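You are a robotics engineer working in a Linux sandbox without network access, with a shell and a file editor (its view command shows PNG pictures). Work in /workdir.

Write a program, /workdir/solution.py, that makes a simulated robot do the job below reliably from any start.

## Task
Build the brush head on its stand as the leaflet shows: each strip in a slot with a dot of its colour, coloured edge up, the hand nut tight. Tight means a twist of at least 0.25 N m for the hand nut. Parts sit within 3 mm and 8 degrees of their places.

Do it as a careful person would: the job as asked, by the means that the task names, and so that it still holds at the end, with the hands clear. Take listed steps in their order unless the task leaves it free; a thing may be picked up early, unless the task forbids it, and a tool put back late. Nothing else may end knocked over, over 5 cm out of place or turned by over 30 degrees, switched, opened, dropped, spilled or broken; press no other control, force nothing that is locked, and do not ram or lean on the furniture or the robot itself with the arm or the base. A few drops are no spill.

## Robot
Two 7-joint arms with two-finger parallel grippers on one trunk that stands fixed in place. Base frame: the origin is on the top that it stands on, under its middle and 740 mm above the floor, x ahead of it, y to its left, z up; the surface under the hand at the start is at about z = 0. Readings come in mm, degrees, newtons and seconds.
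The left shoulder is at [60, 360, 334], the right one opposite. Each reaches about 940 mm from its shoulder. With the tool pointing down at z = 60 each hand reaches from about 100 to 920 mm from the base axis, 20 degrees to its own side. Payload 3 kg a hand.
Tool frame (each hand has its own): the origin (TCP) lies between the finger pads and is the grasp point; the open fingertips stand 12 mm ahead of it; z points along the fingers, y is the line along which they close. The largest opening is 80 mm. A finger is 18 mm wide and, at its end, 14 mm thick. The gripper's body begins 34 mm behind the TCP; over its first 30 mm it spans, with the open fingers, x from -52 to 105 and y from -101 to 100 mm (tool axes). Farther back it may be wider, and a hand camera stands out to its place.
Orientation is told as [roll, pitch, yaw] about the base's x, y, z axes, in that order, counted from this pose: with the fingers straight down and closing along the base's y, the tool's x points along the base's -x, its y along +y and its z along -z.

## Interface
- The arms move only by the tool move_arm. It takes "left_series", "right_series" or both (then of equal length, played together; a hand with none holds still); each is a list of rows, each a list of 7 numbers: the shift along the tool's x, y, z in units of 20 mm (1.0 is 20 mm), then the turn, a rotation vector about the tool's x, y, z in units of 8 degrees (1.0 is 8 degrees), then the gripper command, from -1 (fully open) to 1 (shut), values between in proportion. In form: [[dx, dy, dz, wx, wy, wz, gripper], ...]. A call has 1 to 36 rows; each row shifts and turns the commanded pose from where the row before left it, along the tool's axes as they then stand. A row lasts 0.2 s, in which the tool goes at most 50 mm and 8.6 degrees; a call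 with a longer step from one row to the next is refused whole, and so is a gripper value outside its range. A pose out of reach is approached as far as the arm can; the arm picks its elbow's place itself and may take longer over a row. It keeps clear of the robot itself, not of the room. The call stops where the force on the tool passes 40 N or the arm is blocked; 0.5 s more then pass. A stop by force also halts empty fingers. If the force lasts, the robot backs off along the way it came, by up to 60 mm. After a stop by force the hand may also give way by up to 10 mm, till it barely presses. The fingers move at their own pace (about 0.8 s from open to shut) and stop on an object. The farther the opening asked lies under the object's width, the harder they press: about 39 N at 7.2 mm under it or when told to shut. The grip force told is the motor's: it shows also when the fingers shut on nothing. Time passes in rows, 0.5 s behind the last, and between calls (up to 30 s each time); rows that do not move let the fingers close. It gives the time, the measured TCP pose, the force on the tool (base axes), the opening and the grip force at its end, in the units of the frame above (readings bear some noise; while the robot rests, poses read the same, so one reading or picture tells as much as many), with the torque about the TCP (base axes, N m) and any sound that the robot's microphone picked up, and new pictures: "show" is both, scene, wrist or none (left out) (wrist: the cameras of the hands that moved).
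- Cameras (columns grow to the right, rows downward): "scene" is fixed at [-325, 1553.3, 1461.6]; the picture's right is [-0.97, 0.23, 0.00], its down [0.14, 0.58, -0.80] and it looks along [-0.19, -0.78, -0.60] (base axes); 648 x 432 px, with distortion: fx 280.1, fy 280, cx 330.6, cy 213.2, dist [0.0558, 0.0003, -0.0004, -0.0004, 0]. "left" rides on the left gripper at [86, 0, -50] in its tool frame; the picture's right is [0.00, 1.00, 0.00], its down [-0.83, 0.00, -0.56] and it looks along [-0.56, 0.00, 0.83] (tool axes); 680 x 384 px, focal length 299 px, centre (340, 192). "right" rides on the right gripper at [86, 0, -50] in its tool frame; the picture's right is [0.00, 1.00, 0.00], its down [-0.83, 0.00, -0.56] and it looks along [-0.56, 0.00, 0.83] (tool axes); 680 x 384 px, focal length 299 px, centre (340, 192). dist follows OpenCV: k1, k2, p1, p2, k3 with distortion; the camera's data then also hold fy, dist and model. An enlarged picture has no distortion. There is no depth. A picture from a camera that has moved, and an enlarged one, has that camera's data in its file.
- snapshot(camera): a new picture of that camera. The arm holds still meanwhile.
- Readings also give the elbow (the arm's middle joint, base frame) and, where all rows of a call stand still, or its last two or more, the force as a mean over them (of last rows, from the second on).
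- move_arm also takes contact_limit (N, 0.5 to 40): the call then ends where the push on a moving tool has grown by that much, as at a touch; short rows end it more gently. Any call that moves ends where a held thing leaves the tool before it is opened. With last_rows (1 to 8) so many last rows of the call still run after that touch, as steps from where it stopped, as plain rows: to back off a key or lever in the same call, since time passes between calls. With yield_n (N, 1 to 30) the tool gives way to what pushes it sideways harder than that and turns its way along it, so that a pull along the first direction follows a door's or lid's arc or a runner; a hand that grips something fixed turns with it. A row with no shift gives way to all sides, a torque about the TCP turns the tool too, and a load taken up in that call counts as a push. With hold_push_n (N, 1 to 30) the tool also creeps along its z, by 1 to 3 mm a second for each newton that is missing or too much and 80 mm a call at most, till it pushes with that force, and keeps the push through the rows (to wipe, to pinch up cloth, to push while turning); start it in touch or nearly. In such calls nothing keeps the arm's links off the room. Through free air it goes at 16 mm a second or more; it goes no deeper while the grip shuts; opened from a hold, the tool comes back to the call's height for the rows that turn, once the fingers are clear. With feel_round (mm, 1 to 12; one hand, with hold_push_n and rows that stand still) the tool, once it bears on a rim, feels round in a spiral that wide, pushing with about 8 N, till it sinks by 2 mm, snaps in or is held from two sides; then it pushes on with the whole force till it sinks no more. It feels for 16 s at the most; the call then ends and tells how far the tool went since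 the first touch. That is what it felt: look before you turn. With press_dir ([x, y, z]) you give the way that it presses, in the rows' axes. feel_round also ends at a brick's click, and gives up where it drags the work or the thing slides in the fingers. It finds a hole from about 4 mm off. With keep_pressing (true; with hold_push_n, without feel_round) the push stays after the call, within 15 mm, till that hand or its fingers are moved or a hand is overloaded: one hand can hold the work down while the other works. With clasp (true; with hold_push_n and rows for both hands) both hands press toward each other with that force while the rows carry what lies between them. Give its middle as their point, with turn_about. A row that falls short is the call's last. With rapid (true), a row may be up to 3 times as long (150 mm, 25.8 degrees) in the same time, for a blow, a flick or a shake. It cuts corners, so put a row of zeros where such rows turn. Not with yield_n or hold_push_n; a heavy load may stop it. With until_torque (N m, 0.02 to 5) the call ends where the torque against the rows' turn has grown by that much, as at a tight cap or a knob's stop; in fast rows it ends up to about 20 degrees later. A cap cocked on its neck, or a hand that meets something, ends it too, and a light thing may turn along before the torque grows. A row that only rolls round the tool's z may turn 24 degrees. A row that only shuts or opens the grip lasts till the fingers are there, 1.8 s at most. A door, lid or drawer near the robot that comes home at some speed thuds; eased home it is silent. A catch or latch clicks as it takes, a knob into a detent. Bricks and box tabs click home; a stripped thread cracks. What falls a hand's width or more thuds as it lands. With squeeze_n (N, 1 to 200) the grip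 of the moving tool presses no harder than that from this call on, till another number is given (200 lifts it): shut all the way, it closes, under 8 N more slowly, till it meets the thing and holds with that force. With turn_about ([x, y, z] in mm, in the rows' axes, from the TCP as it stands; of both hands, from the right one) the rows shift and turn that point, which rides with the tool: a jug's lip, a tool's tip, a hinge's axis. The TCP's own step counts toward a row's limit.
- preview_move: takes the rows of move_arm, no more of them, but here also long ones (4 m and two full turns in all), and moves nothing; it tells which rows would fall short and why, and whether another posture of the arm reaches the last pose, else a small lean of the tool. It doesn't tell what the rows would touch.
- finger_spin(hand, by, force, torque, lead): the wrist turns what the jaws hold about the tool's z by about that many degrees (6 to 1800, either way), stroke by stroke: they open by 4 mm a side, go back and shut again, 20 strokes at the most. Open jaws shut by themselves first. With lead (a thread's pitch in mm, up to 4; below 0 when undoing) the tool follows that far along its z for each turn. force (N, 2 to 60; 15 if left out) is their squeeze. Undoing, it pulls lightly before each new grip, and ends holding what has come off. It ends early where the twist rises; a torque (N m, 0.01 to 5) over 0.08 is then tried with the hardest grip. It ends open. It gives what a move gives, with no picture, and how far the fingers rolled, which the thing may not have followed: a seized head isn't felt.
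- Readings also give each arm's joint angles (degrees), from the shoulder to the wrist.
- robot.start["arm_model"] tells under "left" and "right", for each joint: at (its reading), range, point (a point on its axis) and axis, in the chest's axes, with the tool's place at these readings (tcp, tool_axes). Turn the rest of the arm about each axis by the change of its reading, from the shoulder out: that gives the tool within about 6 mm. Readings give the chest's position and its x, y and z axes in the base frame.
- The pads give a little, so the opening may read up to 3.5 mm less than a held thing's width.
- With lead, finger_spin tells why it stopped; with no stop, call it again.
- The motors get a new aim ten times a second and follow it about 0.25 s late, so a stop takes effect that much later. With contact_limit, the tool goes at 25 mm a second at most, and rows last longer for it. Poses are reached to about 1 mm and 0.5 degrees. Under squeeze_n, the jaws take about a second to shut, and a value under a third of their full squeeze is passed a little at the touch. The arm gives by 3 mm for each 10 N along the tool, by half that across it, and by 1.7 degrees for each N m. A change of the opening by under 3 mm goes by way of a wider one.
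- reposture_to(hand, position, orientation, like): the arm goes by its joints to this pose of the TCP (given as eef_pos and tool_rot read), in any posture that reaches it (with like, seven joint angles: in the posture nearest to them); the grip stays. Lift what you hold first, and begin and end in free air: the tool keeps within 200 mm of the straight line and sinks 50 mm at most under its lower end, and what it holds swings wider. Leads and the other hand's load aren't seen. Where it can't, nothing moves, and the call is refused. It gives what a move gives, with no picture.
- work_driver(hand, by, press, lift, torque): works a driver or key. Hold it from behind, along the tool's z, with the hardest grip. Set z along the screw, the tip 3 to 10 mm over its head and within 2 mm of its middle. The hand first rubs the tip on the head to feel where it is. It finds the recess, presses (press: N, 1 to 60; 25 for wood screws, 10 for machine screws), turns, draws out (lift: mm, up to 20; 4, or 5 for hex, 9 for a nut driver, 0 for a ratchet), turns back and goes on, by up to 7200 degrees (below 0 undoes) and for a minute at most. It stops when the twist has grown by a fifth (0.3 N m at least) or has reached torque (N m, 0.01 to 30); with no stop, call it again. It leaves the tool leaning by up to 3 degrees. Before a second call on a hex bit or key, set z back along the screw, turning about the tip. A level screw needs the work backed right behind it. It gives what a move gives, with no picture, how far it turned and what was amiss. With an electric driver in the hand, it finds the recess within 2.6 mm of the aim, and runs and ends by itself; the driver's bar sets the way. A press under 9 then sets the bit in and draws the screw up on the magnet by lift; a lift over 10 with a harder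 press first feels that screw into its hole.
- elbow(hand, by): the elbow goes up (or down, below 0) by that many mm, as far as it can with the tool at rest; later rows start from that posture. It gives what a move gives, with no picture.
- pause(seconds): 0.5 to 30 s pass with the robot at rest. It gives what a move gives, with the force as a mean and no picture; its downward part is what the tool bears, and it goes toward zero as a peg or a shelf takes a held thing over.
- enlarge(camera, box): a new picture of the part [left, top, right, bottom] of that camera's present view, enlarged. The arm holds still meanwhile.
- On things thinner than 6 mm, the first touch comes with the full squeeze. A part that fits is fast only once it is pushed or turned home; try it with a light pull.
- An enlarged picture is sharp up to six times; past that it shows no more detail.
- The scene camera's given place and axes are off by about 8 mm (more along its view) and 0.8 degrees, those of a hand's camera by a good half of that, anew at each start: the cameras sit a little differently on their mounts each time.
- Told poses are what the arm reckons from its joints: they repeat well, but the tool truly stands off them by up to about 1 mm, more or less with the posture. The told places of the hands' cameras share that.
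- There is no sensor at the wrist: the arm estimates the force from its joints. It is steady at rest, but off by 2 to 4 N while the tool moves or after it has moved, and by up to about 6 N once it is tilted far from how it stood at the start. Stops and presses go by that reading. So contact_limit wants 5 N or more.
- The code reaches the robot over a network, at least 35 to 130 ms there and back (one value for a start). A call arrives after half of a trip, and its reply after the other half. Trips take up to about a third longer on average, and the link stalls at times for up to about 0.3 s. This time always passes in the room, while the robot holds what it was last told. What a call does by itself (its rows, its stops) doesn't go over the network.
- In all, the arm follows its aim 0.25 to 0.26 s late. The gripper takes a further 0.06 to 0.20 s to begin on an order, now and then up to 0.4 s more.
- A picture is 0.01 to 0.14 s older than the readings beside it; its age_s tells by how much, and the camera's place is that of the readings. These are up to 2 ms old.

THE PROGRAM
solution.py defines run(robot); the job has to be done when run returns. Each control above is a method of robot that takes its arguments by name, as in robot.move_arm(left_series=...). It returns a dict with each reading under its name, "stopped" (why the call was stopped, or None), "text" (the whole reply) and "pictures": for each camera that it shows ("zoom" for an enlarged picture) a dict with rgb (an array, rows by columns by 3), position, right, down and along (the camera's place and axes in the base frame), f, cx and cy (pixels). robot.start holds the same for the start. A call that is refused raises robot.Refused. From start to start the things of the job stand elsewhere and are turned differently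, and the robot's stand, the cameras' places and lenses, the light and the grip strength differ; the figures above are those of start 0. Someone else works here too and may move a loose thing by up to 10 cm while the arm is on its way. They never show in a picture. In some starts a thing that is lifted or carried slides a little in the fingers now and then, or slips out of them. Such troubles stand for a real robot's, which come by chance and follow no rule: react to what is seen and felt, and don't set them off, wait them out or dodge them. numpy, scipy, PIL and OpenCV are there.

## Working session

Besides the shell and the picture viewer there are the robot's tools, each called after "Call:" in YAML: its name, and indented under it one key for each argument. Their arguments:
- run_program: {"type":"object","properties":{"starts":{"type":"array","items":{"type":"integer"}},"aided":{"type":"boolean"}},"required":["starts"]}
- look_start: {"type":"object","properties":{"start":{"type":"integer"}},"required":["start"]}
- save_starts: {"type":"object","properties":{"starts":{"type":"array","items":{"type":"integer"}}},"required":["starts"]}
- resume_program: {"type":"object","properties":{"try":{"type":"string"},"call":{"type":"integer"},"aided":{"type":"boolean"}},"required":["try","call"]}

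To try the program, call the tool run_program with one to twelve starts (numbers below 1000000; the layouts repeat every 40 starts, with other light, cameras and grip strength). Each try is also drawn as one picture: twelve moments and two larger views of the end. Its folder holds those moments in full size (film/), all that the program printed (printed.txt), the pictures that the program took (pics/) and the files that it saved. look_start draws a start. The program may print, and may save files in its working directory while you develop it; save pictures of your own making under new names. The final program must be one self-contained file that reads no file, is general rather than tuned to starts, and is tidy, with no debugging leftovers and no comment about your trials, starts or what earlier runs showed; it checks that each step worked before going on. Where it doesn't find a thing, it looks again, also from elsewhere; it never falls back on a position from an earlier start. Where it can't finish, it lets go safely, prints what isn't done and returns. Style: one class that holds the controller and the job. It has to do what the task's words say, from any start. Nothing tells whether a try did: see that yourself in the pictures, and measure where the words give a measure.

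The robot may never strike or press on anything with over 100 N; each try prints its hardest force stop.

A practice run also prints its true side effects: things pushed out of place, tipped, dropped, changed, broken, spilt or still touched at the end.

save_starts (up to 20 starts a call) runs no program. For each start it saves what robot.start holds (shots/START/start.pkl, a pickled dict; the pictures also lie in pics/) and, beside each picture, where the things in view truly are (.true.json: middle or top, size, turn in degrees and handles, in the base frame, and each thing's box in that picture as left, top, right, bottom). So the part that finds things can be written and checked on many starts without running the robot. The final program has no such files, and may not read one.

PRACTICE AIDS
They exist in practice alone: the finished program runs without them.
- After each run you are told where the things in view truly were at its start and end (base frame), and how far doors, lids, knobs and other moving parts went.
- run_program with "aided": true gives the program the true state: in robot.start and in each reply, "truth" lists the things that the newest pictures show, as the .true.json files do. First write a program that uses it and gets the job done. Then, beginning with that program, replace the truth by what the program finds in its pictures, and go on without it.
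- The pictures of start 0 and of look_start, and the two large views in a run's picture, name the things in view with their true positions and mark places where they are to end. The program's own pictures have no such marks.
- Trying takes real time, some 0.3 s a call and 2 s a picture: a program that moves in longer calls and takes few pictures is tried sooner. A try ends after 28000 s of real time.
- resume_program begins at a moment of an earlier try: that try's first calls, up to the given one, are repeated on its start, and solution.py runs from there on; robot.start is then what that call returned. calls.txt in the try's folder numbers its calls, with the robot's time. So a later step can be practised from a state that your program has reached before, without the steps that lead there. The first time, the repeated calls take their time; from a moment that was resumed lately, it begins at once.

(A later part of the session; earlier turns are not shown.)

```bash
cd /workdir && cat src/30_camera.py src/50_find.py
```

```text
    # ------------------------------------------------------------------ cameras

    @staticmethod
    def told_camera(picture):
        pose = shift(*picture["position"])
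        axes = np.column_stack([picture["right"], picture["down"], picture["along"]])
        pose[:3, :3] = Rotation.from_matrix(axes).as_matrix()
        return pose

    def shot(self, hand, picture):
        image = cv2.GaussianBlur(np.asarray(picture["rgb"], np.float32), (0, 0), 0.7)
        return Record(hand=hand, image=image, told=self.told_camera(picture), wobble=estimate(np.eye(4), WOBBLE), f=picture["f"],
                      centre=np.array([picture["cx"], picture["cy"]]) - 0.5, tool=self.tcp(hand),
                      opening=self.now[hand + "_opening"])

    def camera(self, shot):
        return shot.told @ self.lens[shot.hand].pose @ shot.wobble.pose

    def project(self, shot, points):
        local = apply(inv(self.camera(shot)), np.atleast_2d(points))
        return shot.centre + shot.f * local[..., :2] / np.maximum(local[..., 2:], 1.0)

    def cast(self, shot, pixels, height):
        """Where the rays through the pixels meet the level plane at the height."""
        camera, pixels = self.camera(shot), np.atleast_2d(pixels)
        rays = np.column_stack([(pixels - shot.centre) / shot.f, np.ones(len(pixels))]) @ camera[:3, :3].T
        return camera[:3, 3] + rays * (height - camera[2, 3]) / np.minimum(rays[:, 2:], -1e-3)

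    def settle(self, hand):
        self.now = self.robot.move_arm(**{hand + "_series": self.rows(hand, [self.aim[hand]])})

    def wide_shot(self, hand):
        return self.shot(hand, self.robot.snapshot(camera=hand)["pictures"][hand])

    def close_shot(self, hand, point, reach):
        """An enlarged picture that shows reach mm round the point."""
        size = np.array(self.frame[::-1], float)
        local = apply(inv(self.tcp(hand) @ self.mount[hand] @ self.lens[hand].pose), np.atleast_2d(point))[0]
        depth = max(local[2], 30.0)
        half = size / size[1] * np.clip(self.focal * reach / depth, size[1] / 12, size[1] / 2)
        middle = np.clip(size / 2 + self.focal * local[:2] / depth, half, size - half)
        box = [float(value) for value in (*middle - half, *middle + half)]
        return self.shot(hand, self.robot.enlarge(camera=hand, box=box)["pictures"]["zoom"])

    def view_pose(self, hand, target, distance, slant, yaw):
        """The tool pose from which the camera sees the target, slanted from straight above, clear of the fingers."""
        sight = self.mount[hand][:3, :3] @ unit(np.array([0, -0.15, 1]))
        pose = turn(Z, yaw) @ turn(Y, np.degrees(np.arctan2(-sight[0], sight[2])) - slant) @ DOWN
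        pose[:3, 3] = target - pose[:3, :3] @ (self.mount[hand][:3, 3] + distance * sight)
        return pose

    def bearing(self, hand, point):
        offset = np.asarray(point)[:2] - self.arm[hand].shoulder[:2]
        return np.degrees(np.arctan2(offset[1], offset[0]))

    def take_view(self, hands, target, options, drawback=lambda eyes: 0.0):
        """Takes one of the hands to the best of the views (distance, slant, yaw, cost); gives that hand, or None."""
        ways = []
        for hand in hands:
            poses = np.array([self.view_pose(hand, target, distance, slant, self.bearing(hand, target) + yaw)
                              for distance, slant, yaw, _ in options])
            costs = np.array(options)[:, 3] + drawback((poses @ self.mount[hand])[:, :3, 3]) + 4 * (hand in self.parked)
            high = poses[:, 2, 3] > CARRY_HEIGHT - 25
            ways += self.plan(hand, poses[high, None], costs[high], 80, enough=3)
        for way in sorted(ways, key=lambda way: way.cost):
            if self.enter(way):
                self.settle(way.hand)
                return way.hand
        return None

    def go_look(self, hands, target, distance, slant=0.0, yaw=0.0):
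        """Takes one of the hands to a view as near to the wished one as it can."""
        return self.take_view(hands, target, [
            (distance + a, slant + b, yaw + c, 0.08 * abs(a) + 0.4 * abs(b) + 0.2 * abs(c))
            for a, b, c in product((0, 60, -50), (0, 15, -15, 30), (0, 25, -25, 50, -50))])

    def go_see(self, point, earlier, face=None):
        """Takes a hand to a clear view of the point, from another side than the earlier pictures and not along a face."""
        around = point + np.vstack([self.polygon(24, 6), 0 * Z])
        screens = self.things(self.loose) + self.body() + [self.leaflet_solid()]

        def drawback(eyes):
            rays = around[:, None] + unit(eyes[:, None] - around)[:, :, None] * np.arange(16, 200, 6.0)[:, None]
            hidden = (self.gap(rays, screens).min(2) < 0).mean(1)
            alike = [unit(eyes - point) @ unit(self.camera(shot)[:3, 3] - point) for shot in earlier]
            edgewise = 0.0 if face is None else ramp(np.abs(unit(eyes - point) @ face), 0.55, 0.1)
            return 50 * hidden + 25 * edgewise + sum(80 * ramp(cosine, 0.82, 0.99) for cosine in alike)

        return self.take_view(HANDS, point, [
            (distance, slant, yaw, 0.04 * abs(distance - 280) + 0.15 * slant + 0.02 * abs(yaw))
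            for distance, slant, yaw in product((280, 340, 230), (0, 18, 32, 42), range(-150, 181, 30))], drawback)

    # ------------------------------------------------------------------ recognising things

    @staticmethod
    def hues(colours):
        """Redness, blueness and brightness on a log scale, where a colour cast is only an offset."""
        red, green, blue = np.moveaxis(np.log(np.maximum(colours, 0) + 6), -1, 0)
        return np.stack([red - green, blue - green, (red + green + blue) / 3], -1)

    def learn_wood(self, shot):
        """Takes the bench's colour in a wide picture as that camera's reference."""
        hues = self.hues(shot.image[::4, ::4]).reshape(-1, 3)
        wooden = hues[np.hypot(hues[:, 0] - 0.14, hues[:, 1] + 0.38) < 0.2]
        if len(wooden) > 500 or shot.hand not in self.wood:
            self.wood[shot.hand] = np.median(wooden if len(wooden) else hues, 0)

    def colours(self, shot, points):
        """The picture's colours at the points; negative outside it."""
        pixels = self.project(shot, points.reshape(-1, 3)).astype(np.float32).reshape(len(points), -1, 2)
        colours = cv2.remap(shot.image, pixels[..., 0], pixels[..., 1], cv2.INTER_LINEAR, borderValue=(-1, -1, -1))
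        return colours.reshape(points.shape)

    def tint(self, shot, kind, points):
        """How much the picture has the colour of this kind of thing at the points, from 0 to 1; 0 outside it."""
        return self.tint_of(shot, kind, self.colours(shot, points))

    def tint_of(self, shot, kind, colours):
        red, blue, light = np.moveaxis(self.hues(colours) - self.wood[shot.hand], -1, 0)
        grey = ramp(blue, 0.03, 0.13) * ramp(red, 0.04, -0.01) * ramp(blue, 0.46, 0.36)
        tints = {"red": lambda: ramp(red, 0.05, 0.35) * ramp(blue, -0.12, 0.0),
                 "blue": lambda: ramp(red, -0.16, -0.27) * ramp(blue, 0.38, 0.52),
                 "stand": lambda: ramp(red, -0.1, -0.16) * ramp(blue, 0.25, 0.32) * ramp(blue, 0.56, 0.46) * ramp(light, 0.1, -0.1),
                 "ring": lambda: grey * ramp(red, -0.19, -0.14) * ramp(light, 0.05, -0.25),
                 "holder": lambda: grey * ramp(red, -0.21, -0.15) * ramp(light, 0.4, 0.1),
                 "flange": lambda: ramp(blue, -0.08, -0.25) * ramp(red, 0.3, 0.22),
                 "nut": lambda: ramp(red, 0.17, 0.3) * ramp(blue, 0.03, -0.05),
                 "dot": lambda: ramp(red, 0.0, 0.15) * ramp(blue, 0.02, 0.09),
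                 "wood": lambda: ramp(np.abs(red), 0.16, 0.1) * ramp(np.abs(blue), 0.18, 0.1),
                 "hub": lambda: grey, "washer": lambda: grey * ramp(light, -0.5, -0.3),
                 "leaflet": lambda: grey * ramp(light, -0.3, 0.0)}
        return (tints[kind]() * (colours[..., 1] >= 0)).astype(np.float32)

    @staticmethod
    def level_grid(height):
        """Points over the bench, GRID mm apart."""
        x, y = np.meshgrid(np.arange(-100, 720, GRID), np.arange(-800, 1000, GRID), indexing="ij")
        return np.stack([x, y, np.full_like(x, height)], -1)

    @staticmethod
    def ring_mean(values, inner, outer):
        """The mean of a map over the ring between two radii round each of its points."""
        steps = np.arange(-(outer // GRID), outer // GRID + 1) * GRID
        radii = np.hypot(*np.meshgrid(steps, steps))
        kernel = ((radii >= inner) & (radii <= outer)).astype(np.float32)
        return cv2.filter2D(values, -1, kernel / kernel.sum(), borderType=cv2.BORDER_CONSTANT)

    @staticmethod
    def peaks(values, least, apart, most):
        """The cells of a map's local maxima, highest first."""
        size = int(apart / GRID) * 2 + 1
        smooth = cv2.GaussianBlur(values, (0, 0), 1.5)
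        cells = np.argwhere((smooth >= cv2.dilate(smooth, np.ones((size, size)))) & (smooth > least))
        return [tuple(cell) for cell in cells[np.argsort(-smooth[tuple(cells.T)])][:most]]

    def spot_kit(self, shot):
        """The likeliest pose of the stand, as a dark square between the two rows of strips, with its score."""
        grid = self.level_grid(BOARD_TOP + PLATE)
        slate = self.tint(shot, "stand", grid)
        square = self.ring_mean(slate, 28, 68) - 0.7 * self.ring_mean(slate, 92, 104)
        along = np.stack(np.meshgrid(np.arange(-55, 95, 3.0), np.arange(-20, 21, 5.0), [STRIP[2]]), -1).reshape(-1, 3)
        best = (0.0, None)
        for cell in self.peaks(square, 0.25, 40, 6):
            for yaw in np.arange(0, 360, 3.0):
                pose = shift(*grid[cell][:2], BOARD_TOP) @ turn(Z, yaw)
                rows = [self.tint(shot, colour, apply(pose, along + side * 160 * Y)).mean() for colour, side in zip(COLOURS, (1, -1))]
                around = self.tint(shot, "stand", apply(pose, self.loop(self.polygon(57, 4) + PLATE * Z, Z, 10)[:, :3])).mean()
                score = square[cell] * around * np.prod(np.minimum(rows, 0.25) / 0.25) ** 0.5
                best = max(best, (score, pose), key=lambda entry: entry[0])
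        return best

    def spot_leaflet(self, shots):
        """The pose of the middle of the leaflet's lower edge, which shows as a white line behind the board."""
        across, along = np.arange(125, 260, 1.5), np.arange(-330, 331, 6.0)
        line = np.stack(np.meshgrid(across, along, [1.0], indexing="ij"), -1)[:, :, 0]
        best = (0.0, None)
        for yaw in np.arange(-10, 10.1, 1.0):
            frame = self.board @ shift(190) @ turn(Z, yaw) @ shift(-190)
            points = apply(frame, line)
            white = np.sort([self.tint(shot, "leaflet", points) for shot in shots], 0)[-3:].mean(0)
            step = white[3:] - np.maximum.accumulate(white, 0)[:-3]
            score = cv2.blur(np.maximum(step, 0), (70, 1), borderType=cv2.BORDER_CONSTANT)
            i, k = np.unravel_index(score.argmax(), score.shape)
            best = max(best, (score[i, k], frame @ shift(across[i] + 2.25, along[k])), key=lambda entry: entry[0])
        return best[1] if best[0] > 0.3 else None

    def unexplained(self, shot, points):
        """Which points show in the picture neither on a known part nor on the leaflet, the fingers or the trunk's foot."""
        solids = self.things() + self.finger_solids(shot) + [self.solid(shift(-60, 0, 15), 0, 0, 15, 95)]
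        if self.leaflet is not None:
            solids.append(self.solid(self.leaflet @ turn(Y, 27) @ shift(z=155), 0, 216, 150))
        mask = np.ones(shot.image.shape[:2], np.float32)
        for solid in solids:
            corners = self.surface_points(solid, 1.5)
            corners = corners[apply(inv(self.camera(shot)), corners)[:, 2] > 20]
            if len(corners):
                cv2.fillConvexPoly(mask, cv2.convexHull(self.project(shot, corners).astype(np.int32)), 0)
        pixels = self.project(shot, points.reshape(-1, 3)).astype(np.float32).reshape(len(points), -1, 2)
        return cv2.remap(mask, pixels[..., 0], pixels[..., 1], cv2.INTER_NEAREST)

    def seed_map(self, shot, kind, grid):
        """Where the picture has the colour and the size of an unknown part of this kind; a strip also shows by its holder."""
        unknown = self.unexplained(shot, grid)
        tint = self.tint(shot, kind, grid) * unknown
        if kind in COLOURS:
            holder = self.ring_mean(self.tint(shot, "ring", grid) * unknown, 0, 16)
            on_bench = ramp(self.ring_mean(self.tint(shot, "wood", grid), 30, 50), 0.05, 0.25)
            return np.maximum(np.abs(self.ring_mean(tint, 0, 22)) ** 0.5, 0.8 * holder * on_bench)
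        if kind == "hub":
            dots = self.ring_mean(self.tint(shot, "dot", grid), 9, 17)
            return (0.25 + 0.75 * ramp(dots, 0, 0.16) * ramp(dots, 0.5, 0.35)) * ramp(self.ring_mean(tint, 0, 26), 0.1, 0.6)
        radius = ROUND[kind][0]
        return self.ring_mean(tint, radius / 3, radius) - 0.7 * self.ring_mean(tint, radius + 8, radius + 14)

    def candidates(self, kind, shots, on_head):
        """Places where the wide pictures agree that an unknown part of this kind could lie, likeliest first."""
        height = {"hub": 56.0, "washer": 20.0, "red": 30.0, "blue": 30.0}.get(kind, 14.0)
        grid = self.level_grid(self.stand.pose[2, 3] + SHOULDER - 8 if on_head else height)
        feet = grid * [1, 1, 0] + Z
        ahead, aside, _ = np.moveaxis(apply(inv(self.board), feet), -1, 0)
        free = self.gap(feet, self.body() + [self.leaflet_solid()]) > (17 if kind == "hub" else -12)
        free &= self.gap(feet, [self.plate()]) < 25 if on_head else (ahead < 265) & (np.abs(aside) < 520)
        maps = [self.seed_map(shot, kind, grid) * free for shot in shots]
        cells = self.peaks(np.max(maps, 0), 0.2, 16, 60)
        if not cells:
            return []
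        rows, columns = np.array(cells).T
        screens = self.body() + self.things() + [self.leaflet_solid()] * (self.leaflet is not None and not on_head)
        seen = np.array([self.in_view(shot, grid[rows, columns], screens) for shot in shots])
        scores = np.array([cv2.dilate(one, np.ones((11, 11)))[rows, columns] for one in maps])
        rating = (scores * seen).sum(0) / (seen.sum(0) + 0.5)
        return [(rating[i], grid[cells[i]] - 22 * Z * (kind == "hub")) for i in np.flatnonzero(rating > 0.12)]

    def edge_maps(self, shot, point, half):
        """The picture on a grid of 1 mm round the point, and for eight directions how clearly an edge lies across them."""
        scale = shot.f / apply(inv(self.camera(shot)), point[None])[0, 2]
        middle = self.project(shot, point)[0]
        smooth = cv2.GaussianBlur(shot.image, (0, 0), 0.45 * scale) if scale > 1.5 else shot.image
        to_picture = np.column_stack([scale * np.eye(2), middle - scale * half])
        patch = cv2.warpAffine(smooth, to_picture, (2 * half + 1,) * 2, borderMode=cv2.BORDER_REPLICATE,
                               flags=cv2.INTER_LINEAR | cv2.WARP_INVERSE_MAP)
< truncated lines 242-284 >
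...nd(np.arctan2(normals[:, 1], normals[:, 0]) * 8 / np.pi).astype(int) % 8, pixels)
            for layer, points in enumerate(self.paint(shot, kind, pose) if tints else (), 8):
                scores *= 0.4 + mean_at(layer, self.project(shot, points))
            down, right = np.array(np.unravel_index(scores.argmax(), scores.shape)) - slack
            ranked.append((scores.max() * len(rows) ** 0.2, shift(*camera[:3, :3] @ [right, down, 0]) @ pose))
        return sorted(ranked, key=lambda entry: -entry[0])

    def floor_at(self, point):
        """The height of the bench, the board, the washer's post, the stand's plate or the head under the point."""
        floors = self.ground() + [self.post()] + [solid for part in self.built for solid in self.part_solids(part.kind, part.pose)]
        tops = [(solid.pose[2, 3] + solid.half[2], solid) for solid in floors]
        return max(top for top, solid in tops if top < max(point[2], 31) and (
            self.gap(np.array([[*point[:2], top - 1]]), [solid])[0] < (25 if top > 100 else 0)))

    def resting_turns(self, kind):
        """The ways in which a part can be turned when it lies or leans somewhere."""
        if kind in COLOURS:
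            leans = [(pitch, roll) for pitch in (0, 20, -20, 42, -42) for roll in (0, 14, -14, 32, -32, 52, -52, 72, -72, 90)]
            return [turn(Z, heading) @ turn(Y, pitch) @ turn(X, roll)
                    for pitch, roll in leans + [(90, 0), (-90, 0)] for heading in range(0, 360, 10 if pitch else 8)]
        return [turn(Z, heading) @ turn(Y, tilt) @ turn(Z, spin) for tilt in range(0, 181 if kind == "nut" else 91, 15)
                for heading in np.linspace(0, 360, max(1, round(24 * np.sin(np.radians(tilt)))), endpoint=False)
                for spin in {"hub": range(0, 45, 9), "nut": range(0, 45, 15)}.get(kind, [0])]

    @staticmethod
    def drop_of(kind, pose):
        """How far the lowest point of a part lies under its middle."""
        if kind in COLOURS:
            return np.abs(pose[2, :3]) @ STRIP / 2
        return ROUND[kind][0] * np.hypot(*pose[2, :2]) + ROUND[kind][1] / 2 * abs(pose[2, 2])

    def is_known(self, kind, pose):
        return any(part.kind == kind and part is not self.held and np.linalg.norm(part.pose[:3, 3] - pose[:3, 3]) < 7
                   for part in self.loose + self.built)

    def merit(self, part):
        """How convincing the fit of a new part is, by how much of its outline was looked for and how much was found."""
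        return part.seen ** 0.5 * (part.share + 0.08 * part.flat - 0.5) * (not self.is_known(part.kind, part.pose))

    def best_fits(self, shot, kind, poses, slack, sigma):
        """Refines and fits the few distinct poses that lie best on the picture; best first."""
        ranked = [(score * (1.12 if np.abs(pose[2, :3]).max() > 0.999 else 1.0), pose)
                  for score, pose in self.rank_poses(shot, kind, poses, slack) if not self.is_known(kind, pose)]
        axes, spins = (slice(0, 3), (0, 4, -4)) if kind in COLOURS else (slice(2, 3), (0,))
        tweaks = [turn(np.array([x, y, z]), 1) for x in (0, 6, -6) for y in (0, 6, -6) for z in spins]
        fits, tried = [estimate(poses[0], sigma, kind)], []
        for _, pose in sorted(ranked, key=lambda entry: -entry[0])[:80]:
            if len(tried) < 8 and all((pose[:3, axes] * other[:3, axes]).sum(0).min() < 0.975 for other in tried):
                tried.append(pose)
                fits.append(estimate(self.rank_poses(shot, kind, pose @ tweaks, 3)[0][1], sigma, kind))
                self.fit([shot], fits[-1:], (3, 2, 1.2, 0.7))
        return sorted(fits, key=self.merit, reverse=True)

    def guesses(self, shot, kind, point, expected):
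        """The ways in which a part of this kind could lie toward the point, going by one picture; best first."""
        pixel, floor, poses = self.project(shot, point), self.floor_at(point), []
        for pose in self.resting_turns(kind):
            rest = floor if np.abs(pose[2, :3]).max() > 0.99 or kind in COLOURS else max(0.0, floor - BOARD_TOP / 2)
            poses.append(shift(*self.cast(shot, pixel, rest + self.drop_of(kind, pose))[0]) @ pose)
        parts = self.best_fits(shot, kind, poses, 28 if kind in COLOURS else 22, (6, 6, 6, 12, 12, 12))[:6]
        if expected is not None:
            parts += self.best_fits(shot, kind, [expected.pose], 6, (2, 2, 2, 4, 4, 4))[:1]
        for part in parts:
            self.turn_right_way(shot, part)
            self.fit([shot], [part], (1.5, 1.0, 0.7))
        return parts

    def fit_jointly(self, shots, part):
        """Fits a part to pictures from different sides, each of which may be a little off."""
        wobbles = [shot.wobble for shot in shots if len(shots) > 1]
        for wobble in wobbles:
            wobble.pose = wobble.prior
        for reaches in ((3, 2), (2, 1.2, 0.7)):
            for shot in shots:
                self.turn_right_way(shot, part)
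            self.fit(shots, [part], reaches, wobbles)

    def cross_check(self, shots, shot, guess):
        """A guess from one picture, slid along its line of sight till it suits another, and then fitted to all."""
        if len(shots) == 1:
            return guess
        other = next(other for other in reversed(shots) if other is not shot)
        sight = unit(guess.pose[:3, 3] - self.camera(shot)[:3, 3])
        poses = [shift(*sight * depth) @ guess.pose for depth in range(-30, 31, 2)]
        part = estimate(self.rank_poses(other, guess.kind, poses, 1)[0][1], (4, 4, 4, 10, 10, 10), guess.kind)
        self.fit_jointly(shots, part)
        return part

    def turn_right_way(self, shot, part):
        """Settles what the outline leaves open: which way up a part is, the turn of the hub's dots, a strip's colour."""
        _, side, facing = unit((inv(part.pose) @ self.camera(shot))[:3, 3])
        flipped = False
        if part.kind in COLOURS:
            flipped = self.strip_is_flipped(shot, part, side, facing)
        elif part.kind == "hub":
            flipped = abs(facing) > 0.35 and (abs(self.dot_contrast(shot, part.pose)) > 0.35) != (facing > 0)
        elif part.kind != "nut":
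            flipped = part.pose[2, 2] < 0
        if flipped:
            part.pose = part.prior = part.pose @ turn(X, 180)
        if part.kind == "hub" and (facing > 0) != flipped and self.dot_contrast(shot, part.pose) < 0:
            part.pose = part.prior = part.pose @ turn(Z, 45)
        if part.kind in COLOURS:
            part.kind = max(COLOURS, key=lambda colour: self.likeness(shot, colour, part.pose) + 0.4 * (colour == part.kind))

    def strip_is_flipped(self, shot, part, side, facing):
        """Whether the picture shows a strip's coloured face or coloured edge where its pose has the plain one."""
        screens = self.things([part]) + self.racks()
        face = apply(part.pose, np.array([[x, np.sign(side) * STRIP[1] / 2, z] for x in (-4, 6, 16, 24) for z in (-18, -6, 6, 18)]))
        face = face[self.in_view(shot, face, screens)]
        if abs(side) > 0.6 and len(face) > 5:
            return (max(self.tint(shot, colour, face).mean() for colour in COLOURS) > 0.35) != (side < 0)
        edge = apply(part.pose, np.array([[x, y, np.sign(facing) * STRIP[2] / 2] for x in (-25.5, -13) for y in (-1.5, 1.5)]))
        if abs(facing) < 0.2 or not self.in_view(shot, edge, screens).all():
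            return False
        hues = self.hues(self.colours(shot, edge))
        contrast = np.linalg.norm(hues[:2, :2].mean(0) - hues[2:, :2].mean(0))
        return contrast < 0.18 if facing > 0 else contrast > 0.3

    def dot_contrast(self, shot, pose):
        """How much redder the dots on the hub's x and y axes are than those between them, on its visible face."""
        face = ROUND["hub"][1] / 2 * np.sign((inv(pose) @ self.camera(shot))[2, 3])
        dots = np.array([(pose @ turn(Z, angle) @ shift(DOT_RADIUS, 0, face))[:3, 3] for angle in range(0, 360, 45)])
        hues = self.hues(self.colours(shot, dots))
        return (hues[::2] - hues[1::2]).mean(0) @ [1, -1, 0]

    def laid_flat(self, shots, shot, part, most_tilt):
        """A part that nearly rests on a face, slid along a picture's line of sight onto its floor and fitted there; in a list."""
        up = 2 if part.kind in ROUND else np.abs(part.pose[2, :3]).argmax()
        axis, middle = part.pose[:3, up] * np.sign(part.pose[2, up]), part.pose[:3, 3]
        tilt = np.degrees(np.arccos(min(axis[2], 1.0)))
        if tilt > most_tilt:
            return []
        level = turn(unit(np.cross(axis, Z)), tilt) @ shift(*-middle) @ part.pose
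        for _ in range(2):
            middle = self.cast(shot, self.project(shot, middle), self.floor_at(middle) + self.drop_of(part.kind, level))[0]
        sigma = np.where(np.arange(3) == up, [[0.3], [8]], [[4], [0.1]]).ravel()
        sigma[3] = 3 if part.kind in COLOURS and up == 2 else sigma[3]
        flat = estimate(shift(*middle) @ level, sigma, part.kind)
        self.fit_jointly(shots, flat)
        flat.flat = True
        return [flat]

    def is_seen(self, shots, part, least):
        """Whether at least this share of a fitted part's outline was found, with the right colour in it."""
        sideways = part.kind == "hub" and part.pose[2, 2] < 0.5
        likeness = max(self.likeness(shot, part.kind, part.pose) for shot in shots)
        return part.seen >= 30 and part.share > least and (sideways or likeness > (0.3 if part.share < 0.85 else 0.1))

    def likeness(self, shot, kind, pose):
        """How well the visible faces of a part in this pose have the colour of its kind."""
        if kind == "hub":
            return abs(self.dot_contrast(shot, pose))
        points, *holder = self.paint(shot, kind, pose)
        if holder:
            _, y, z = apply(inv(pose), points).T
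            points = points[(y < -4) | (z > 24)]
            if not len(points):
                return self.tint(shot, "holder", holder[0]).mean()
        return self.tint(shot, kind, points).mean()

    def sees(self, hand, point):
        """Whether the hand's camera now looks down at the point from near enough."""
        shot = Record(hand=hand, image=np.empty(self.frame), told=self.tcp(hand) @ self.mount[hand], tool=self.tcp(hand),
                      wobble=estimate(np.eye(4), WOBBLE), f=self.focal, centre=np.array(self.frame[::-1]) / 2,
                      opening=self.now[hand + "_opening"])
        sight = self.camera(shot)[:3, 3] - point
        around = point + np.vstack([self.polygon(40, 8), 30 * Z])
        return np.linalg.norm(sight) < 380 and unit(sight)[2] > 0.88 and self.in_view(shot, around, self.things(self.loose)).all()

    def examine(self, kind, point, patience=2, expected=None):
        """Looks closely at the point from two or three sides; adds and gives the new part of this kind that lies there.

        Patience is the number of pictures after which it gives up if they show nothing of the kind.
        """
        shots, guesses, part = [], [], expected
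        while len(shots) < 2 or (len(shots) < 3 and part.share < 0.8):
            hand = next((hand for hand in HANDS if not shots and hand not in self.parked and self.sees(hand, point)), None)
            hand = hand or self.go_see(point, shots, part.pose[:3, 1] if part and kind in COLOURS else None)
            if hand is None:
                break
            shots.append(self.close_shot(hand, point, 66 if kind in COLOURS else 55))
            guesses += [(shots[-1], guess) for guess in self.guesses(shots[-1], kind, point, expected)]
            part = max((fitted for entry in guesses for fitted in [self.cross_check(shots, *entry), *self.laid_flat(shots, *entry, 20)]),
                       key=self.merit)
            if self.is_seen(shots, part, 0.52) and self.merit(part) > 0:
                point = part.pose[:3, 3]
            elif len(shots) >= patience:
                return None
        if not (shots and self.is_seen(shots, part, 0.6)):
            return None
        mounted = [solid for other in self.built if other.kind in COLOURS for solid in self.part_solids(other.kind, other.pose)]
        if self.gap(self.part_points(kind, part.pose), mounted + self.ground()).min() < -3.5 and part.share < 0.85:
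            return None
        self.loose = [other for other in self.loose if np.linalg.norm(other.pose[:3, 3] - part.pose[:3, 3]) > 7] + [part]
        return part

    def look_at_neighbours(self, part):
        """Measures the parts again that a fallen part may have pushed."""
        for other in list(self.loose):
            if other is not part and np.linalg.norm(other.pose[:3, 3] - part.pose[:3, 3]) < 65:
                self.forget(other)
                if not self.examine(other.kind, other.pose[:3, 3]):
                    self.loose.append(other)

    def loose_parts(self, kind):
        return [part for part in self.loose if part.kind == kind]

    def look_for(self, kind, shots, count, examined):
        """Examines the likeliest new places in the pictures till count loose parts of the kind are known."""
        places = self.candidates(kind, shots, False) + (self.candidates(kind, shots, True) if len(self.built) > 2 else [])
        before = len(examined)
        for rating, point in sorted(places, key=lambda place: -place[0]):
            if len(self.loose_parts(kind)) >= count or len(examined) >= before + 4:
                break
            if self.gap(point[None], self.things())[0] > 0 and all(np.linalg.norm(point - other) > 18 for other in examined):
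                examined.append(point)
                self.examine(kind, point, 1 + (rating > 0.3))
        return len(self.loose_parts(kind)) >= count

    def wide_look(self, hands, target, distance, slant=0.0, yaw=0.0):
        """A wide picture of the target in a list, which is empty if no hand gets there."""
        hand = self.go_look(hands, np.asarray(target, float), distance, slant, yaw)
        if hand is None:
            return []
        shot = self.wide_shot(hand)
        self.learn_wood(shot)
        return [shot]

    def search(self, kind, count, near):
        """Looks round the point, then over the whole bench, till count loose parts of the kind are known."""
        places = [(25, 0), (-60, 200), (-60, -200), (-150, 0), (110, 0), (40, 330), (40, -330), (-170, 250), (-170, -250)]
        places = apply(self.board, np.array([[x, y, 0.0] for x, y in places]))
        views = [(near * [1, 1, 0], *view) for view in ((400, 0, 0), (330, 20, 70), (330, 20, -70))]
        shots, examined = [], []
        for view in views + [(place, 380, 0, 0) for place in places] + [(place, 330, 25, 70) for place in places]:
            shots = shots[-3:] + self.wide_look(HANDS, *view)
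            if shots and self.look_for(kind, shots, count, examined):
                self.look_at_neighbours(self.loose[-1])
                return True
        return False
```

```bash
cd /workdir && cat dev/hook.py; cat dev/build.sh dev/lg.sh; sed -n 4660,4740p runs/023_start11/log.txt | cut -c1-260
```

```text
import time as _time, traceback as _tb, pickle as _pk, builtins as _bi
np.set_printoptions(precision=1, suppress=True, linewidth=200)
_K = {'end flange': 'flange', 'hand nut': 'nut', 'slotted hub': 'hub', 'spacer ring': 'ring', 'thick washer': 'washer',
      'red brush strip': 'red', 'blue brush strip': 'blue', 'dressing stand': 'stand'}
def _vec(p): return np.array([*p[:3, 3], *Rotation.from_matrix(p[:3, :3]).as_rotvec(degrees=True)])
def _fmt(v):
    if isinstance(v, Record):
        if hasattr(v, 'kind'): return '<%s %s t%.0f y%.0f s%.2f/%d>' % (v.kind, v.pose[:3, 3], tilt_of(v.pose), yaw_of(v.pose), v.share, v.seen)
        if hasattr(v, 'path'): return '<way %s c%.0f %s lean%.0f yaw%.0f>' % (v.hand, v.cost, v.path[-1][:3, 3], 180 - tilt_of(v.path[-1]), yaw_of(v.path[-1] @ DOWN))
        if hasattr(v, 'image'): return '<shot %s>' % getattr(v, 'n', '')
        return '<rec>'
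    if isinstance(v, np.ndarray): return str(v[:3, 3]) if v.shape == (4, 4) else str(v) if v.size < 8 else '<arr>'
    if isinstance(v, (list, tuple)): return '[%d: %s]' % (len(v), _fmt(v[0])) if len(v) > 3 else '(' + ','.join(map(_fmt, v)) + ')'
    if isinstance(v, float): return '%.2f' % v
    return str(v)
class DevJob(BrushHeadJob):
    def __init__(s, robot):
        s.log = open('log.txt', 'w'); s.depth = 0; s.truth = {}; s.nshot = 0; s.ncall = 0; s.last_truth = []
        class P:
            Refused = robot.Refused; start = robot.start
            def __getattr__(_, n):
                def f(**k):
                    s.ncall += 1
                    try: o = getattr(robot, n)(**k)
                    except robot.Refused as e: s.say('REFUSED', n, str(e)[:200]); raise
                    if o.get('truth'): s.last_truth = o['truth']
                    if n == 'preview_move':
                        if 'fall short' in o['text']: s.say('preview', o['text'][:200].replace('\n', ' '))
                    else:
                        snd = [l for l in o['text'].split('\n') if 'sound' in l or 'heard' in l]
                        if o.get('stopped') or snd:
                            h = k.get('hand') or ('left' if 'left_series' in k else 'right')
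                            s.say('  !', n, o.get('stopped'), snd, o[h + '_eef_pos'], o[h + '_force'], o[h + '_opening'])
                    return o
                return f
        super().__init__(P())
    def say(s, *a): _bi.print('%6.1f %4d' % (s.now['t'], s.ncall), ' ' * s.depth, *a, file=s.log, flush=True)
    def shot(s, hand, picture):
        r = super().shot(hand, picture); s.nshot += 1; r.n = s.nshot; r.truth = s.last_truth
        d = dict(vars(r)); d['image'] = np.asarray(picture['rgb'], np.uint8)
        d['state'] = dict(lens=s.lens, stand=s.stand, board=s.board, leaflet=s.leaflet, loose=s.loose, built=s.built, held=s.held, wood=s.wood,
                          parked=s.parked, builders=s.builders, now={k: v for k, v in s.now.items() if k not in ('pictures', 'arm_model', 'truth')})
        _pk.dump(d, open('s%03d.pkl' % r.n, 'wb'))
        return r
    def fit(s, shots, parts, reaches, also=()):
        super().fit(shots, parts, reaches, also)
        if len(shots) <= 2 and len(parts) == 1:
            p = parts[0]; near = [t for t in shots[0].truth if _K.get(t['name']) == p.kind]
            c = p.pose[:3, 3] + (73 * Z if p.kind == 'stand' else 0)
            t = min(near, key=lambda t: np.linalg.norm(c - t['centre'])) if near else None
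            s.say('fit', [x.n for x in shots], _fmt(p), 'd', _vec(inv(p.prior) @ p.pose), '' if t is None else 'err %s t%s' % (c - t['centre'], t.get('tilt')))
            s.fits.append(([x.n for x in shots], p.kind, p.pose.copy(), p.share))
    fits = []
def _traced(name):
    inner = getattr(DevJob, name)
    def f(s, *a, **k):
        t0 = _time.process_time(); quiet = name in _QUIET
        if not quiet: s.say('>', name, *map(_fmt, a))
        s.depth += 1
        try: r = inner(s, *a, **k)
        finally: s.depth -= 1
        extra = ''
        if name == 'look_in_hand' and s.held is not None: extra = _vec(DOWN @ s.held.in_hand)
        if name in ('holds', 'set_jaws'): extra = (s.now['left_opening'], s.now['right_opening'])
        if name == 'move': extra = (s.now[a[0] + '_eef_pos'], s.now[a[0] + '_force'])
        if name in ('holds', 'in_reach') and r or name == 'move' and r and not k: return r
        s.say('=' if quiet else '<', name, *(map(_fmt, a) if quiet else ()), '->', _fmt(r), extra, '(%.1fs)' % (_time.process_time() - t0))
        return r
    setattr(DevJob, name, f)
_QUIET = 'plan_drag choose_set_down plan_fetch plan_shift plan_mount plan_set_down go_look go_see spot_kit spot_leaflet holds move enter stays_in_reach is_seen swing'.split()
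for _n in _QUIET + ('find_kit calibrate survey clear_the_way do_step examine search pick look_again look_in_hand mount_held lower_onto '
                    'close_in lift drag leave_on_stand check_seat find_on_stand set_down shift_part look_at_stand look_at_hub spin withdraw').split() + globals().get('_MORE', []):
    if hasattr(DevJob, _n): _traced(_n)
def run(robot):
    job = DevJob(robot)
    _pk.dump({k: v for k, v in robot.start.items()}, open('start.pkl', 'wb'))
    try: job.run()
    except Exception: job.say(_tb.format_exc()); print(_tb.format_exc()[-600:])
    _pk.dump(job.fits, open('fits.pkl', 'wb'))
    print('t=%.0f calls=%d shots=%d cpu=%.0f' % (job.now['t'], job.ncall, job.nshot, _time.process_time()))
#!/bin/bash
# usage: dev/build.sh [dev [extra.py]]
cd /workdir
python3 - "$@" <<'PY'
import glob,sys
src='\n\n'.join(open(f).read().rstrip('\n') for f in sorted(glob.glob('src/*.py')))+'\n'
if len(sys.argv)>1:
    src+='\n\n'+open('dev/hook.py').read()
    for f in sys.argv[2:]: src+='\n\n'+open(f).read()
open('solution.py','w').write(src)
compile(src,'solution.py','exec')
PY
#!/bin/bash
# lg.sh run t0 t1 [extra exclude regex]
awk -v a=${2:-0} -v b=${3:-99999} '$1>=a && $1<=b || $1!~/^[0-9]/' /workdir/runs/$1/log.txt | grep -vE "= swing .*True|= enter .*True|stays_in_reach|= is_seen.*True|= go_look|> look_in_hand|> look_at_|> look_again|> find_on_stand|plan_set_down${FIT:-| fit \[|> examine}${4:+|$4}" | sed -E 's/ +\([0-9.]+s\)$//; s/  +/ /g; s/\[ /[/g; s/\. /  /g; s/  +/ /g' | cut -c1-${W:-190}
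1365.8  871      fit [195, 196] <red [249.1 -43.9  21.3] t73 y-180 s0.45/214> d [-1.2 -0.2  0.6 -5.5  1.4  4.2] err [-0.9  0.1  4.3] t90
1365.8  871      fit [195, 196] <red [249.5 -43.9  16.3] t91 y-180 s0.87/166> d [ 0.2 -0.1  0.2  0.2 -0.3 -0.6] err [-0.5  0.1 -0.7] t90
1365.8  871      fit [195, 196] <red [249.6 -43.9  16.2] t91 y-180 s0.91/166> d [ 0.2 -0.   0.1  0.1 -0.4 -0.7] err [-0.4  0.1 -0.8] t90
1365.8  871      fit [195, 196] <red [249.5 -44.   16.5] t90 y-180 s0.88/166> d [ 0.4  0.2  0.1 -0.1 -0.3  0. ] err [-0.5  0.  -0.5] t90
1365.8  871      fit [195, 196] <red [249.5 -43.9  16.6] t90 y-180 s0.90/166> d [ 0.4  0.1  0.1 -0.  -0.3  0. ] err [-0.5  0.1 -0.4] t90
1365.8  871      = is_seen (<shot 195>,<shot 196>) <red [249.6 -43.9  16.6] t90 y-180 s0.90/166> 0.52 -> True  (0.0s)
1365.8  871      = is_seen (<shot 195>,<shot 196>) <red [249.6 -43.9  16.6] t90 y-180 s0.90/166> 0.60 -> True  (0.0s)
1365.8  871     < examine -> <red [249.6 -43.9  16.6] t90 y-180 s0.90/166>  (5.4s)
1365.8  871    < drag -> None  (5.4s)
1365.8  871   < shift_part -> None  (13.3s)
1365.8  871   = plan_fetch <red [249.6 -43.9  16.6] t90 y-180 s0.90/166> -> ()  (0.0s)
1365.8  871   > shift_part <red [249.6 -43.9  16.6] t90 y-180 s0.90/166>
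1365.8  871     = plan_set_down left <red [249.6 -43.9  16.6] t90 y-180 s0.90/166> [-9.  0.  7.] -> (<way left c17 [251.9   3.4  38.1] lean34 yaw90>)  (0.2s)
1365.8  871     = plan_set_down left <red [249.6 -43.9  16.6] t90 y-180 s0.90/166> [0.  0.  8.9] -> (<way left c42 [251.8 -45.3  25.9] lean0 yaw-90>)  (0.2s)
1365.8  871     = plan_set_down right <red [249.6 -43.9  16.6] t90 y-180 s0.90/166> [-0.   0.   8.9] -> (<way right c42 [251.8 -45.3  25.9] lean0 yaw-120>)  (0.2s)
1365.8  871     = plan_set_down right <red [249.6 -43.9  16.6] t90 y-180 s0.90/166> [-9.  0.  7.] -> (<way right c19 [370.9 432.8  38.1] lean34 yaw30>)  (0.4s)
1365.8  871     = plan_set_down left <red [249.6 -43.9  16.6] t90 y-180 s0.90/166> [0.  0.  8.9] -> (<way left c42 [251.8 -45.3  25.9] lean0 yaw-90>)  (0.2s)
1365.8  871     = plan_set_down left <red [249.6 -43.9  16.6] t90 y-180 s0.90/166> [-2.8  0.  10.5] -> (<way left c44 [251.8 -45.3  27.8] lean15 yaw-90>)  (0.2s)
1365.8  871     = plan_set_down right <red [249.6 -43.9  16.6] t90 y-180 s0.90/166> [0.  0.  8.9] -> (<way right c42 [251.8 -45.3  25.9] lean0 yaw-120>)  (0.2s)
1365.8  871     = plan_set_down right <red [249.6 -43.9  16.6] t90 y-180 s0.90/166> [0.  0.  8.9] -> (<way right c42 [251.8 -45.3  25.9] lean0 yaw-120>)  (0.2s)
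1365.8  871    = plan_shift <red [249.6 -43.9  16.6] t90 y-180 s0.90/166> -> [8: <way left c52 [249.6 -43.9  28. ] lean52 yaw-90>]  (2.5s)
1365.8  871    > pick <red [249.6 -43.9  16.6] t90 y-180 s0.90/166> <way left c52 [249.6 -43.9  28. ] lean52 yaw-90>
1375.6  873      = swing right [  0. -30.   0.  80.   0.  80.   0.] -> True  (0.0s)
1375.6  874       REFUSED reposture_to it found no way there; nothing moved
1378.3  876       REFUSED reposture_to it found no way there; nothing moved
1378.3  876      = swing left [ 76.8  31.5  -3.8  93.3 -12.  105.4 -15. ] [ 249.7 -103.   215. ] -> False  (0.0s)
1378.3  876     = enter <way left c52 [249.6 -43.9  28. ] lean52 yaw-90> -> False  (0.1s)
1378.3  876    < pick -> False  (0.1s)
1378.3  876   < shift_part -> None  (2.6s)
1378.3  876   = plan_fetch <red [249.6 -43.9  16.6] t90 y-180 s0.90/166> -> ()  (0.0s)
1378.3  876   > shift_part <red [249.6 -43.9  16.6] t90 y-180 s0.90/166>
1378.3  876     = plan_set_down left <red [249.6 -43.9  16.6] t90 y-180 s0.90/166> [0.  0.  8.9] -> (<way left c42 [251.8 -45.3  25.9] lean0 yaw-90>)  (0.2s)
1378.3  876     = plan_set_down left <red [249.6 -43.9  16.6] t90 y-180 s0.90/166> [-0.   0.   8.9] -> (<way left c42 [251.8 -45.3  25.9] lean0 yaw-90>)  (0.2s)
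1378.3  876     = plan_set_down right <red [249.6 -43.9  16.6] t90 y-180 s0.90/166> [-0.   0.   8.9] -> (<way right c42 [251.8 -45.3  25.9] lean0 yaw-120>)  (0.2s)
1378.3  876     = plan_set_down right <red [249.6 -43.9  16.6] t90 y-180 s0.90/166> [-9.  0.  7.] -> (<way right c19 [370.9 432.8  38.1] lean34 yaw30>)  (0.4s)
1378.3  876     = plan_set_down left <red [249.6 -43.9  16.6] t90 y-180 s0.90/166> [0.  0.  8.9] -> (<way left c42 [251.8 -45.3  25.9] lean0 yaw-90>)  (0.2s)
1378.3  876     = plan_set_down left <red [249.6 -43.9  16.6] t90 y-180 s0.90/166> [-2.8  0.  10.5] -> (<way left c44 [251.8 -45.3  27.8] lean15 yaw-90>)  (0.2s)
1378.3  876     = plan_set_down right <red [249.6 -43.9  16.6] t90 y-180 s0.90/166> [0.  0.  8.9] -> (<way right c42 [251.8 -45.3  25.9] lean0 yaw-120>)  (0.2s)
1378.3  876     = plan_set_down right <red [249.6 -43.9  16.6] t90 y-180 s0.90/166> [0.  0.  8.9] -> (<way right c42 [251.8 -45.3  25.9] lean0 yaw-120>)  (0.2s)
1378.3  876    = plan_shift <red [249.6 -43.9  16.6] t90 y-180 s0.90/166> -> [8: <way right c70 [249.6 -43.9  28. ] lean52 yaw-90>]  (2.7s)
1378.3  876    > pick <red [249.6 -43.9  16.6] t90 y-180 s0.90/166> <way right c70 [249.6 -43.9  28. ] lean52 yaw-90>
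1384.6  878      = swing left [  0. -30.   0.  80.   0.  80.   0.] -> True  (0.0s)
1388.2  879      = swing right [103.6 -60.7 -58.  173.2 100.9 -13.8  27.8] [ 249.7 -103.   215. ] -> True  (0.0s)
1388.2  880     = enter <way right c70 [249.6 -43.9  28. ] lean52 yaw-90> -> True  (0.0s)
1389.9  881     > look_again right <red [249.6 -43.9  16.6] t90 y-180 s0.90/166>
1390.6  883      fit [197] <red [249.  -43.2  16.3] t91 y-180 s1.00/65> d [ 0.6  0.3 -0.7 -0.9  0.1  0.7] err [-1.   0.8 -0.7] t90
1390.6  883      fit [197] <red [249.  -43.2  16.3] t91 y180 s1.00/65> d [ 0.6  0.6  0.2 -0.9  0.1  0.7] err [-1.   0.8 -0.7] t90
1390.6  883      = is_seen (<shot 197>) <red [249.  -43.2  16.3] t91 y-180 s1.00/65> 0.50 -> True  (0.0s)
1390.6  883      fit [197] <red [249.  -43.3  16.5] t90 y-180 s1.00/83> d [ 0.   0.2 -0.  -0.1 -0.   0. ] err [-1.   0.7 -0.5] t90
1390.6  883      fit [197] <red [249.  -43.3  16.5] t90 y-180 s1.00/83> d [ 0.   0.2 -0.  -0.  -0.   0. ] err [-1.   0.7 -0.5] t90
1390.6  883     < look_again -> True  (0.1s)
1390.6  883     > close_in right <red [249.  -43.3  16.5] t90 y-180 s0.90/166> [249.  -43.3  27.9]
1394.5  885      = move right [249.  -43.3  27.9] 4 -> True ([249.5, -44.0, 28.3], [0.9, -0.5, 0.5]) (0.0s)
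1394.5  885     < close_in -> True  (0.0s)
1394.5  885     > lift right <red [249.  -43.3  16.5] t90 y-180 s0.90/166>
1398.4  888      = move right [249.  -43.3  63.9] 5 -> True ([248.6, -44.3, 64.3], [1.8, 0.3, -0.8]) (0.0s)
1400.0  890     < lift -> True  (0.0s)
1400.0  890    < pick -> True  (0.2s)
1400.0  890    > look_in_hand
1400.0  891     fit [198] <red [248.9 -44.3 202.5] t90 y-180 s0.97/35> d [ 0.4  0.5  1.2  0.1 -0.2  1.3] err [-1.1 -0.3 -0.5] t90
1400.0  891    < look_in_hand -> True [ 10.   -0.4  -7.1 -29.4  29.7 -85.1] (0.0s)
1400.0  891    > set_down
1400.0  891      = plan_set_down right <red [249.  -43.3  16.5] t90 y-180 s0.90/166> [-10.   -0.4   7.1] 24 -> [24: <way right c20 [369.9 432.6  37.7] lean34 yaw30>]  (1.0s)
1400.0  891       = plan_mount left red [ 2.   0.  17.7] -> (<way left c0 [414.8 194.2 108.4] lean0 yaw0>)  (0.0s)
1400.0  891      = plan_fetch <red [380.7 438.5  36.9] t0 y-59 s0.00/0> -> (<way left c6 [381.7 436.8  54.6] lean0 yaw-59>,<way left c8 [381.7 436.8  59.1] lean0 yaw-59>)  (0.2s)
1400.0  891     = choose_set_down <red [249.  -43.3  16.5] t90 y-180 s0.90/166> -> <way right c25 [369.9 432.6  37.7] lean34 yaw30>  (1.2s)
1400.0  892       REFUSED reposture_to it found no way there; nothing moved
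1400.0  893       REFUSED reposture_to it found no way there; nothing moved
1400.0  893      = swing right [ 81.4  53.9 -16.4  62.4 -15.2  40.8  53.9] [369.9 432.6 227. ] -> False  (0.1s)
1400.0  893     = enter <way right c25 [369.9 432.6  37.7] lean34 yaw30> -> False  (0.1s)
1400.0  893      = plan_set_down right <red [249.  -43.3  16.5] t90 y-180 s0.90/166> [-10.   -0.4   7.1] 24 -> [24: <way right c23 [251.5   2.5  37.7] lean34 yaw90>]  (0.9s)
1400.0  893       = plan_mount left red [ 2.   0.  17.7] -> (<way left c0 [414.8 194.2 108.4] lean0 yaw0>)  (0.0s)
1400.0  893       = plan_mount right red [ 2.   0.  17.7] -> (<way right c0 [414.8 194.2 108.4] lean0 yaw0>)  (0.0s)
1400.0  893      = plan_fetch <red [251.9  14.7  36.9] t0 y1 s0.00/0> -> [4: <way right c0 [253.8  14.8  54.6] lean0 yaw1>]  (0.1s)
1400.0  893     = choose_set_down <red [249.  -43.3  16.5] t90 y-180 s0.90/166> -> <way right c23 [251.5   2.5  37.7] lean34 yaw90>  (1.0s)
1400.0  894       REFUSED reposture_to it found no way there; nothing moved
1400.0  895       REFUSED reposture_to it found no way there; nothing moved
1400.0  895      = swing right [ 74.1 -19.5  -6.9 163.5  67.7  11.2 -87.5] [251.5   2.5 227. ] -> False  (0.1s)
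1400.0  895     = enter <way right c23 [251.5   2.5  37.7] lean34 yaw90> -> False  (0.1s)
1400.0  895      = plan_set_down right <red [249.  -43.3  16.5] t90 y-180 s0.90/166> [-10.   -0.4   7.1] 24 -> [24: <way right c27 [246.1  55.5  37.7] lean34 yaw-60>]  (0.9s)
1400.0  895       = plan_mount left red [ 2.   0.  17.7] -> (<way left c0 [414.8 194.2 108.4] lean0 yaw0>)  (0.0s)
```

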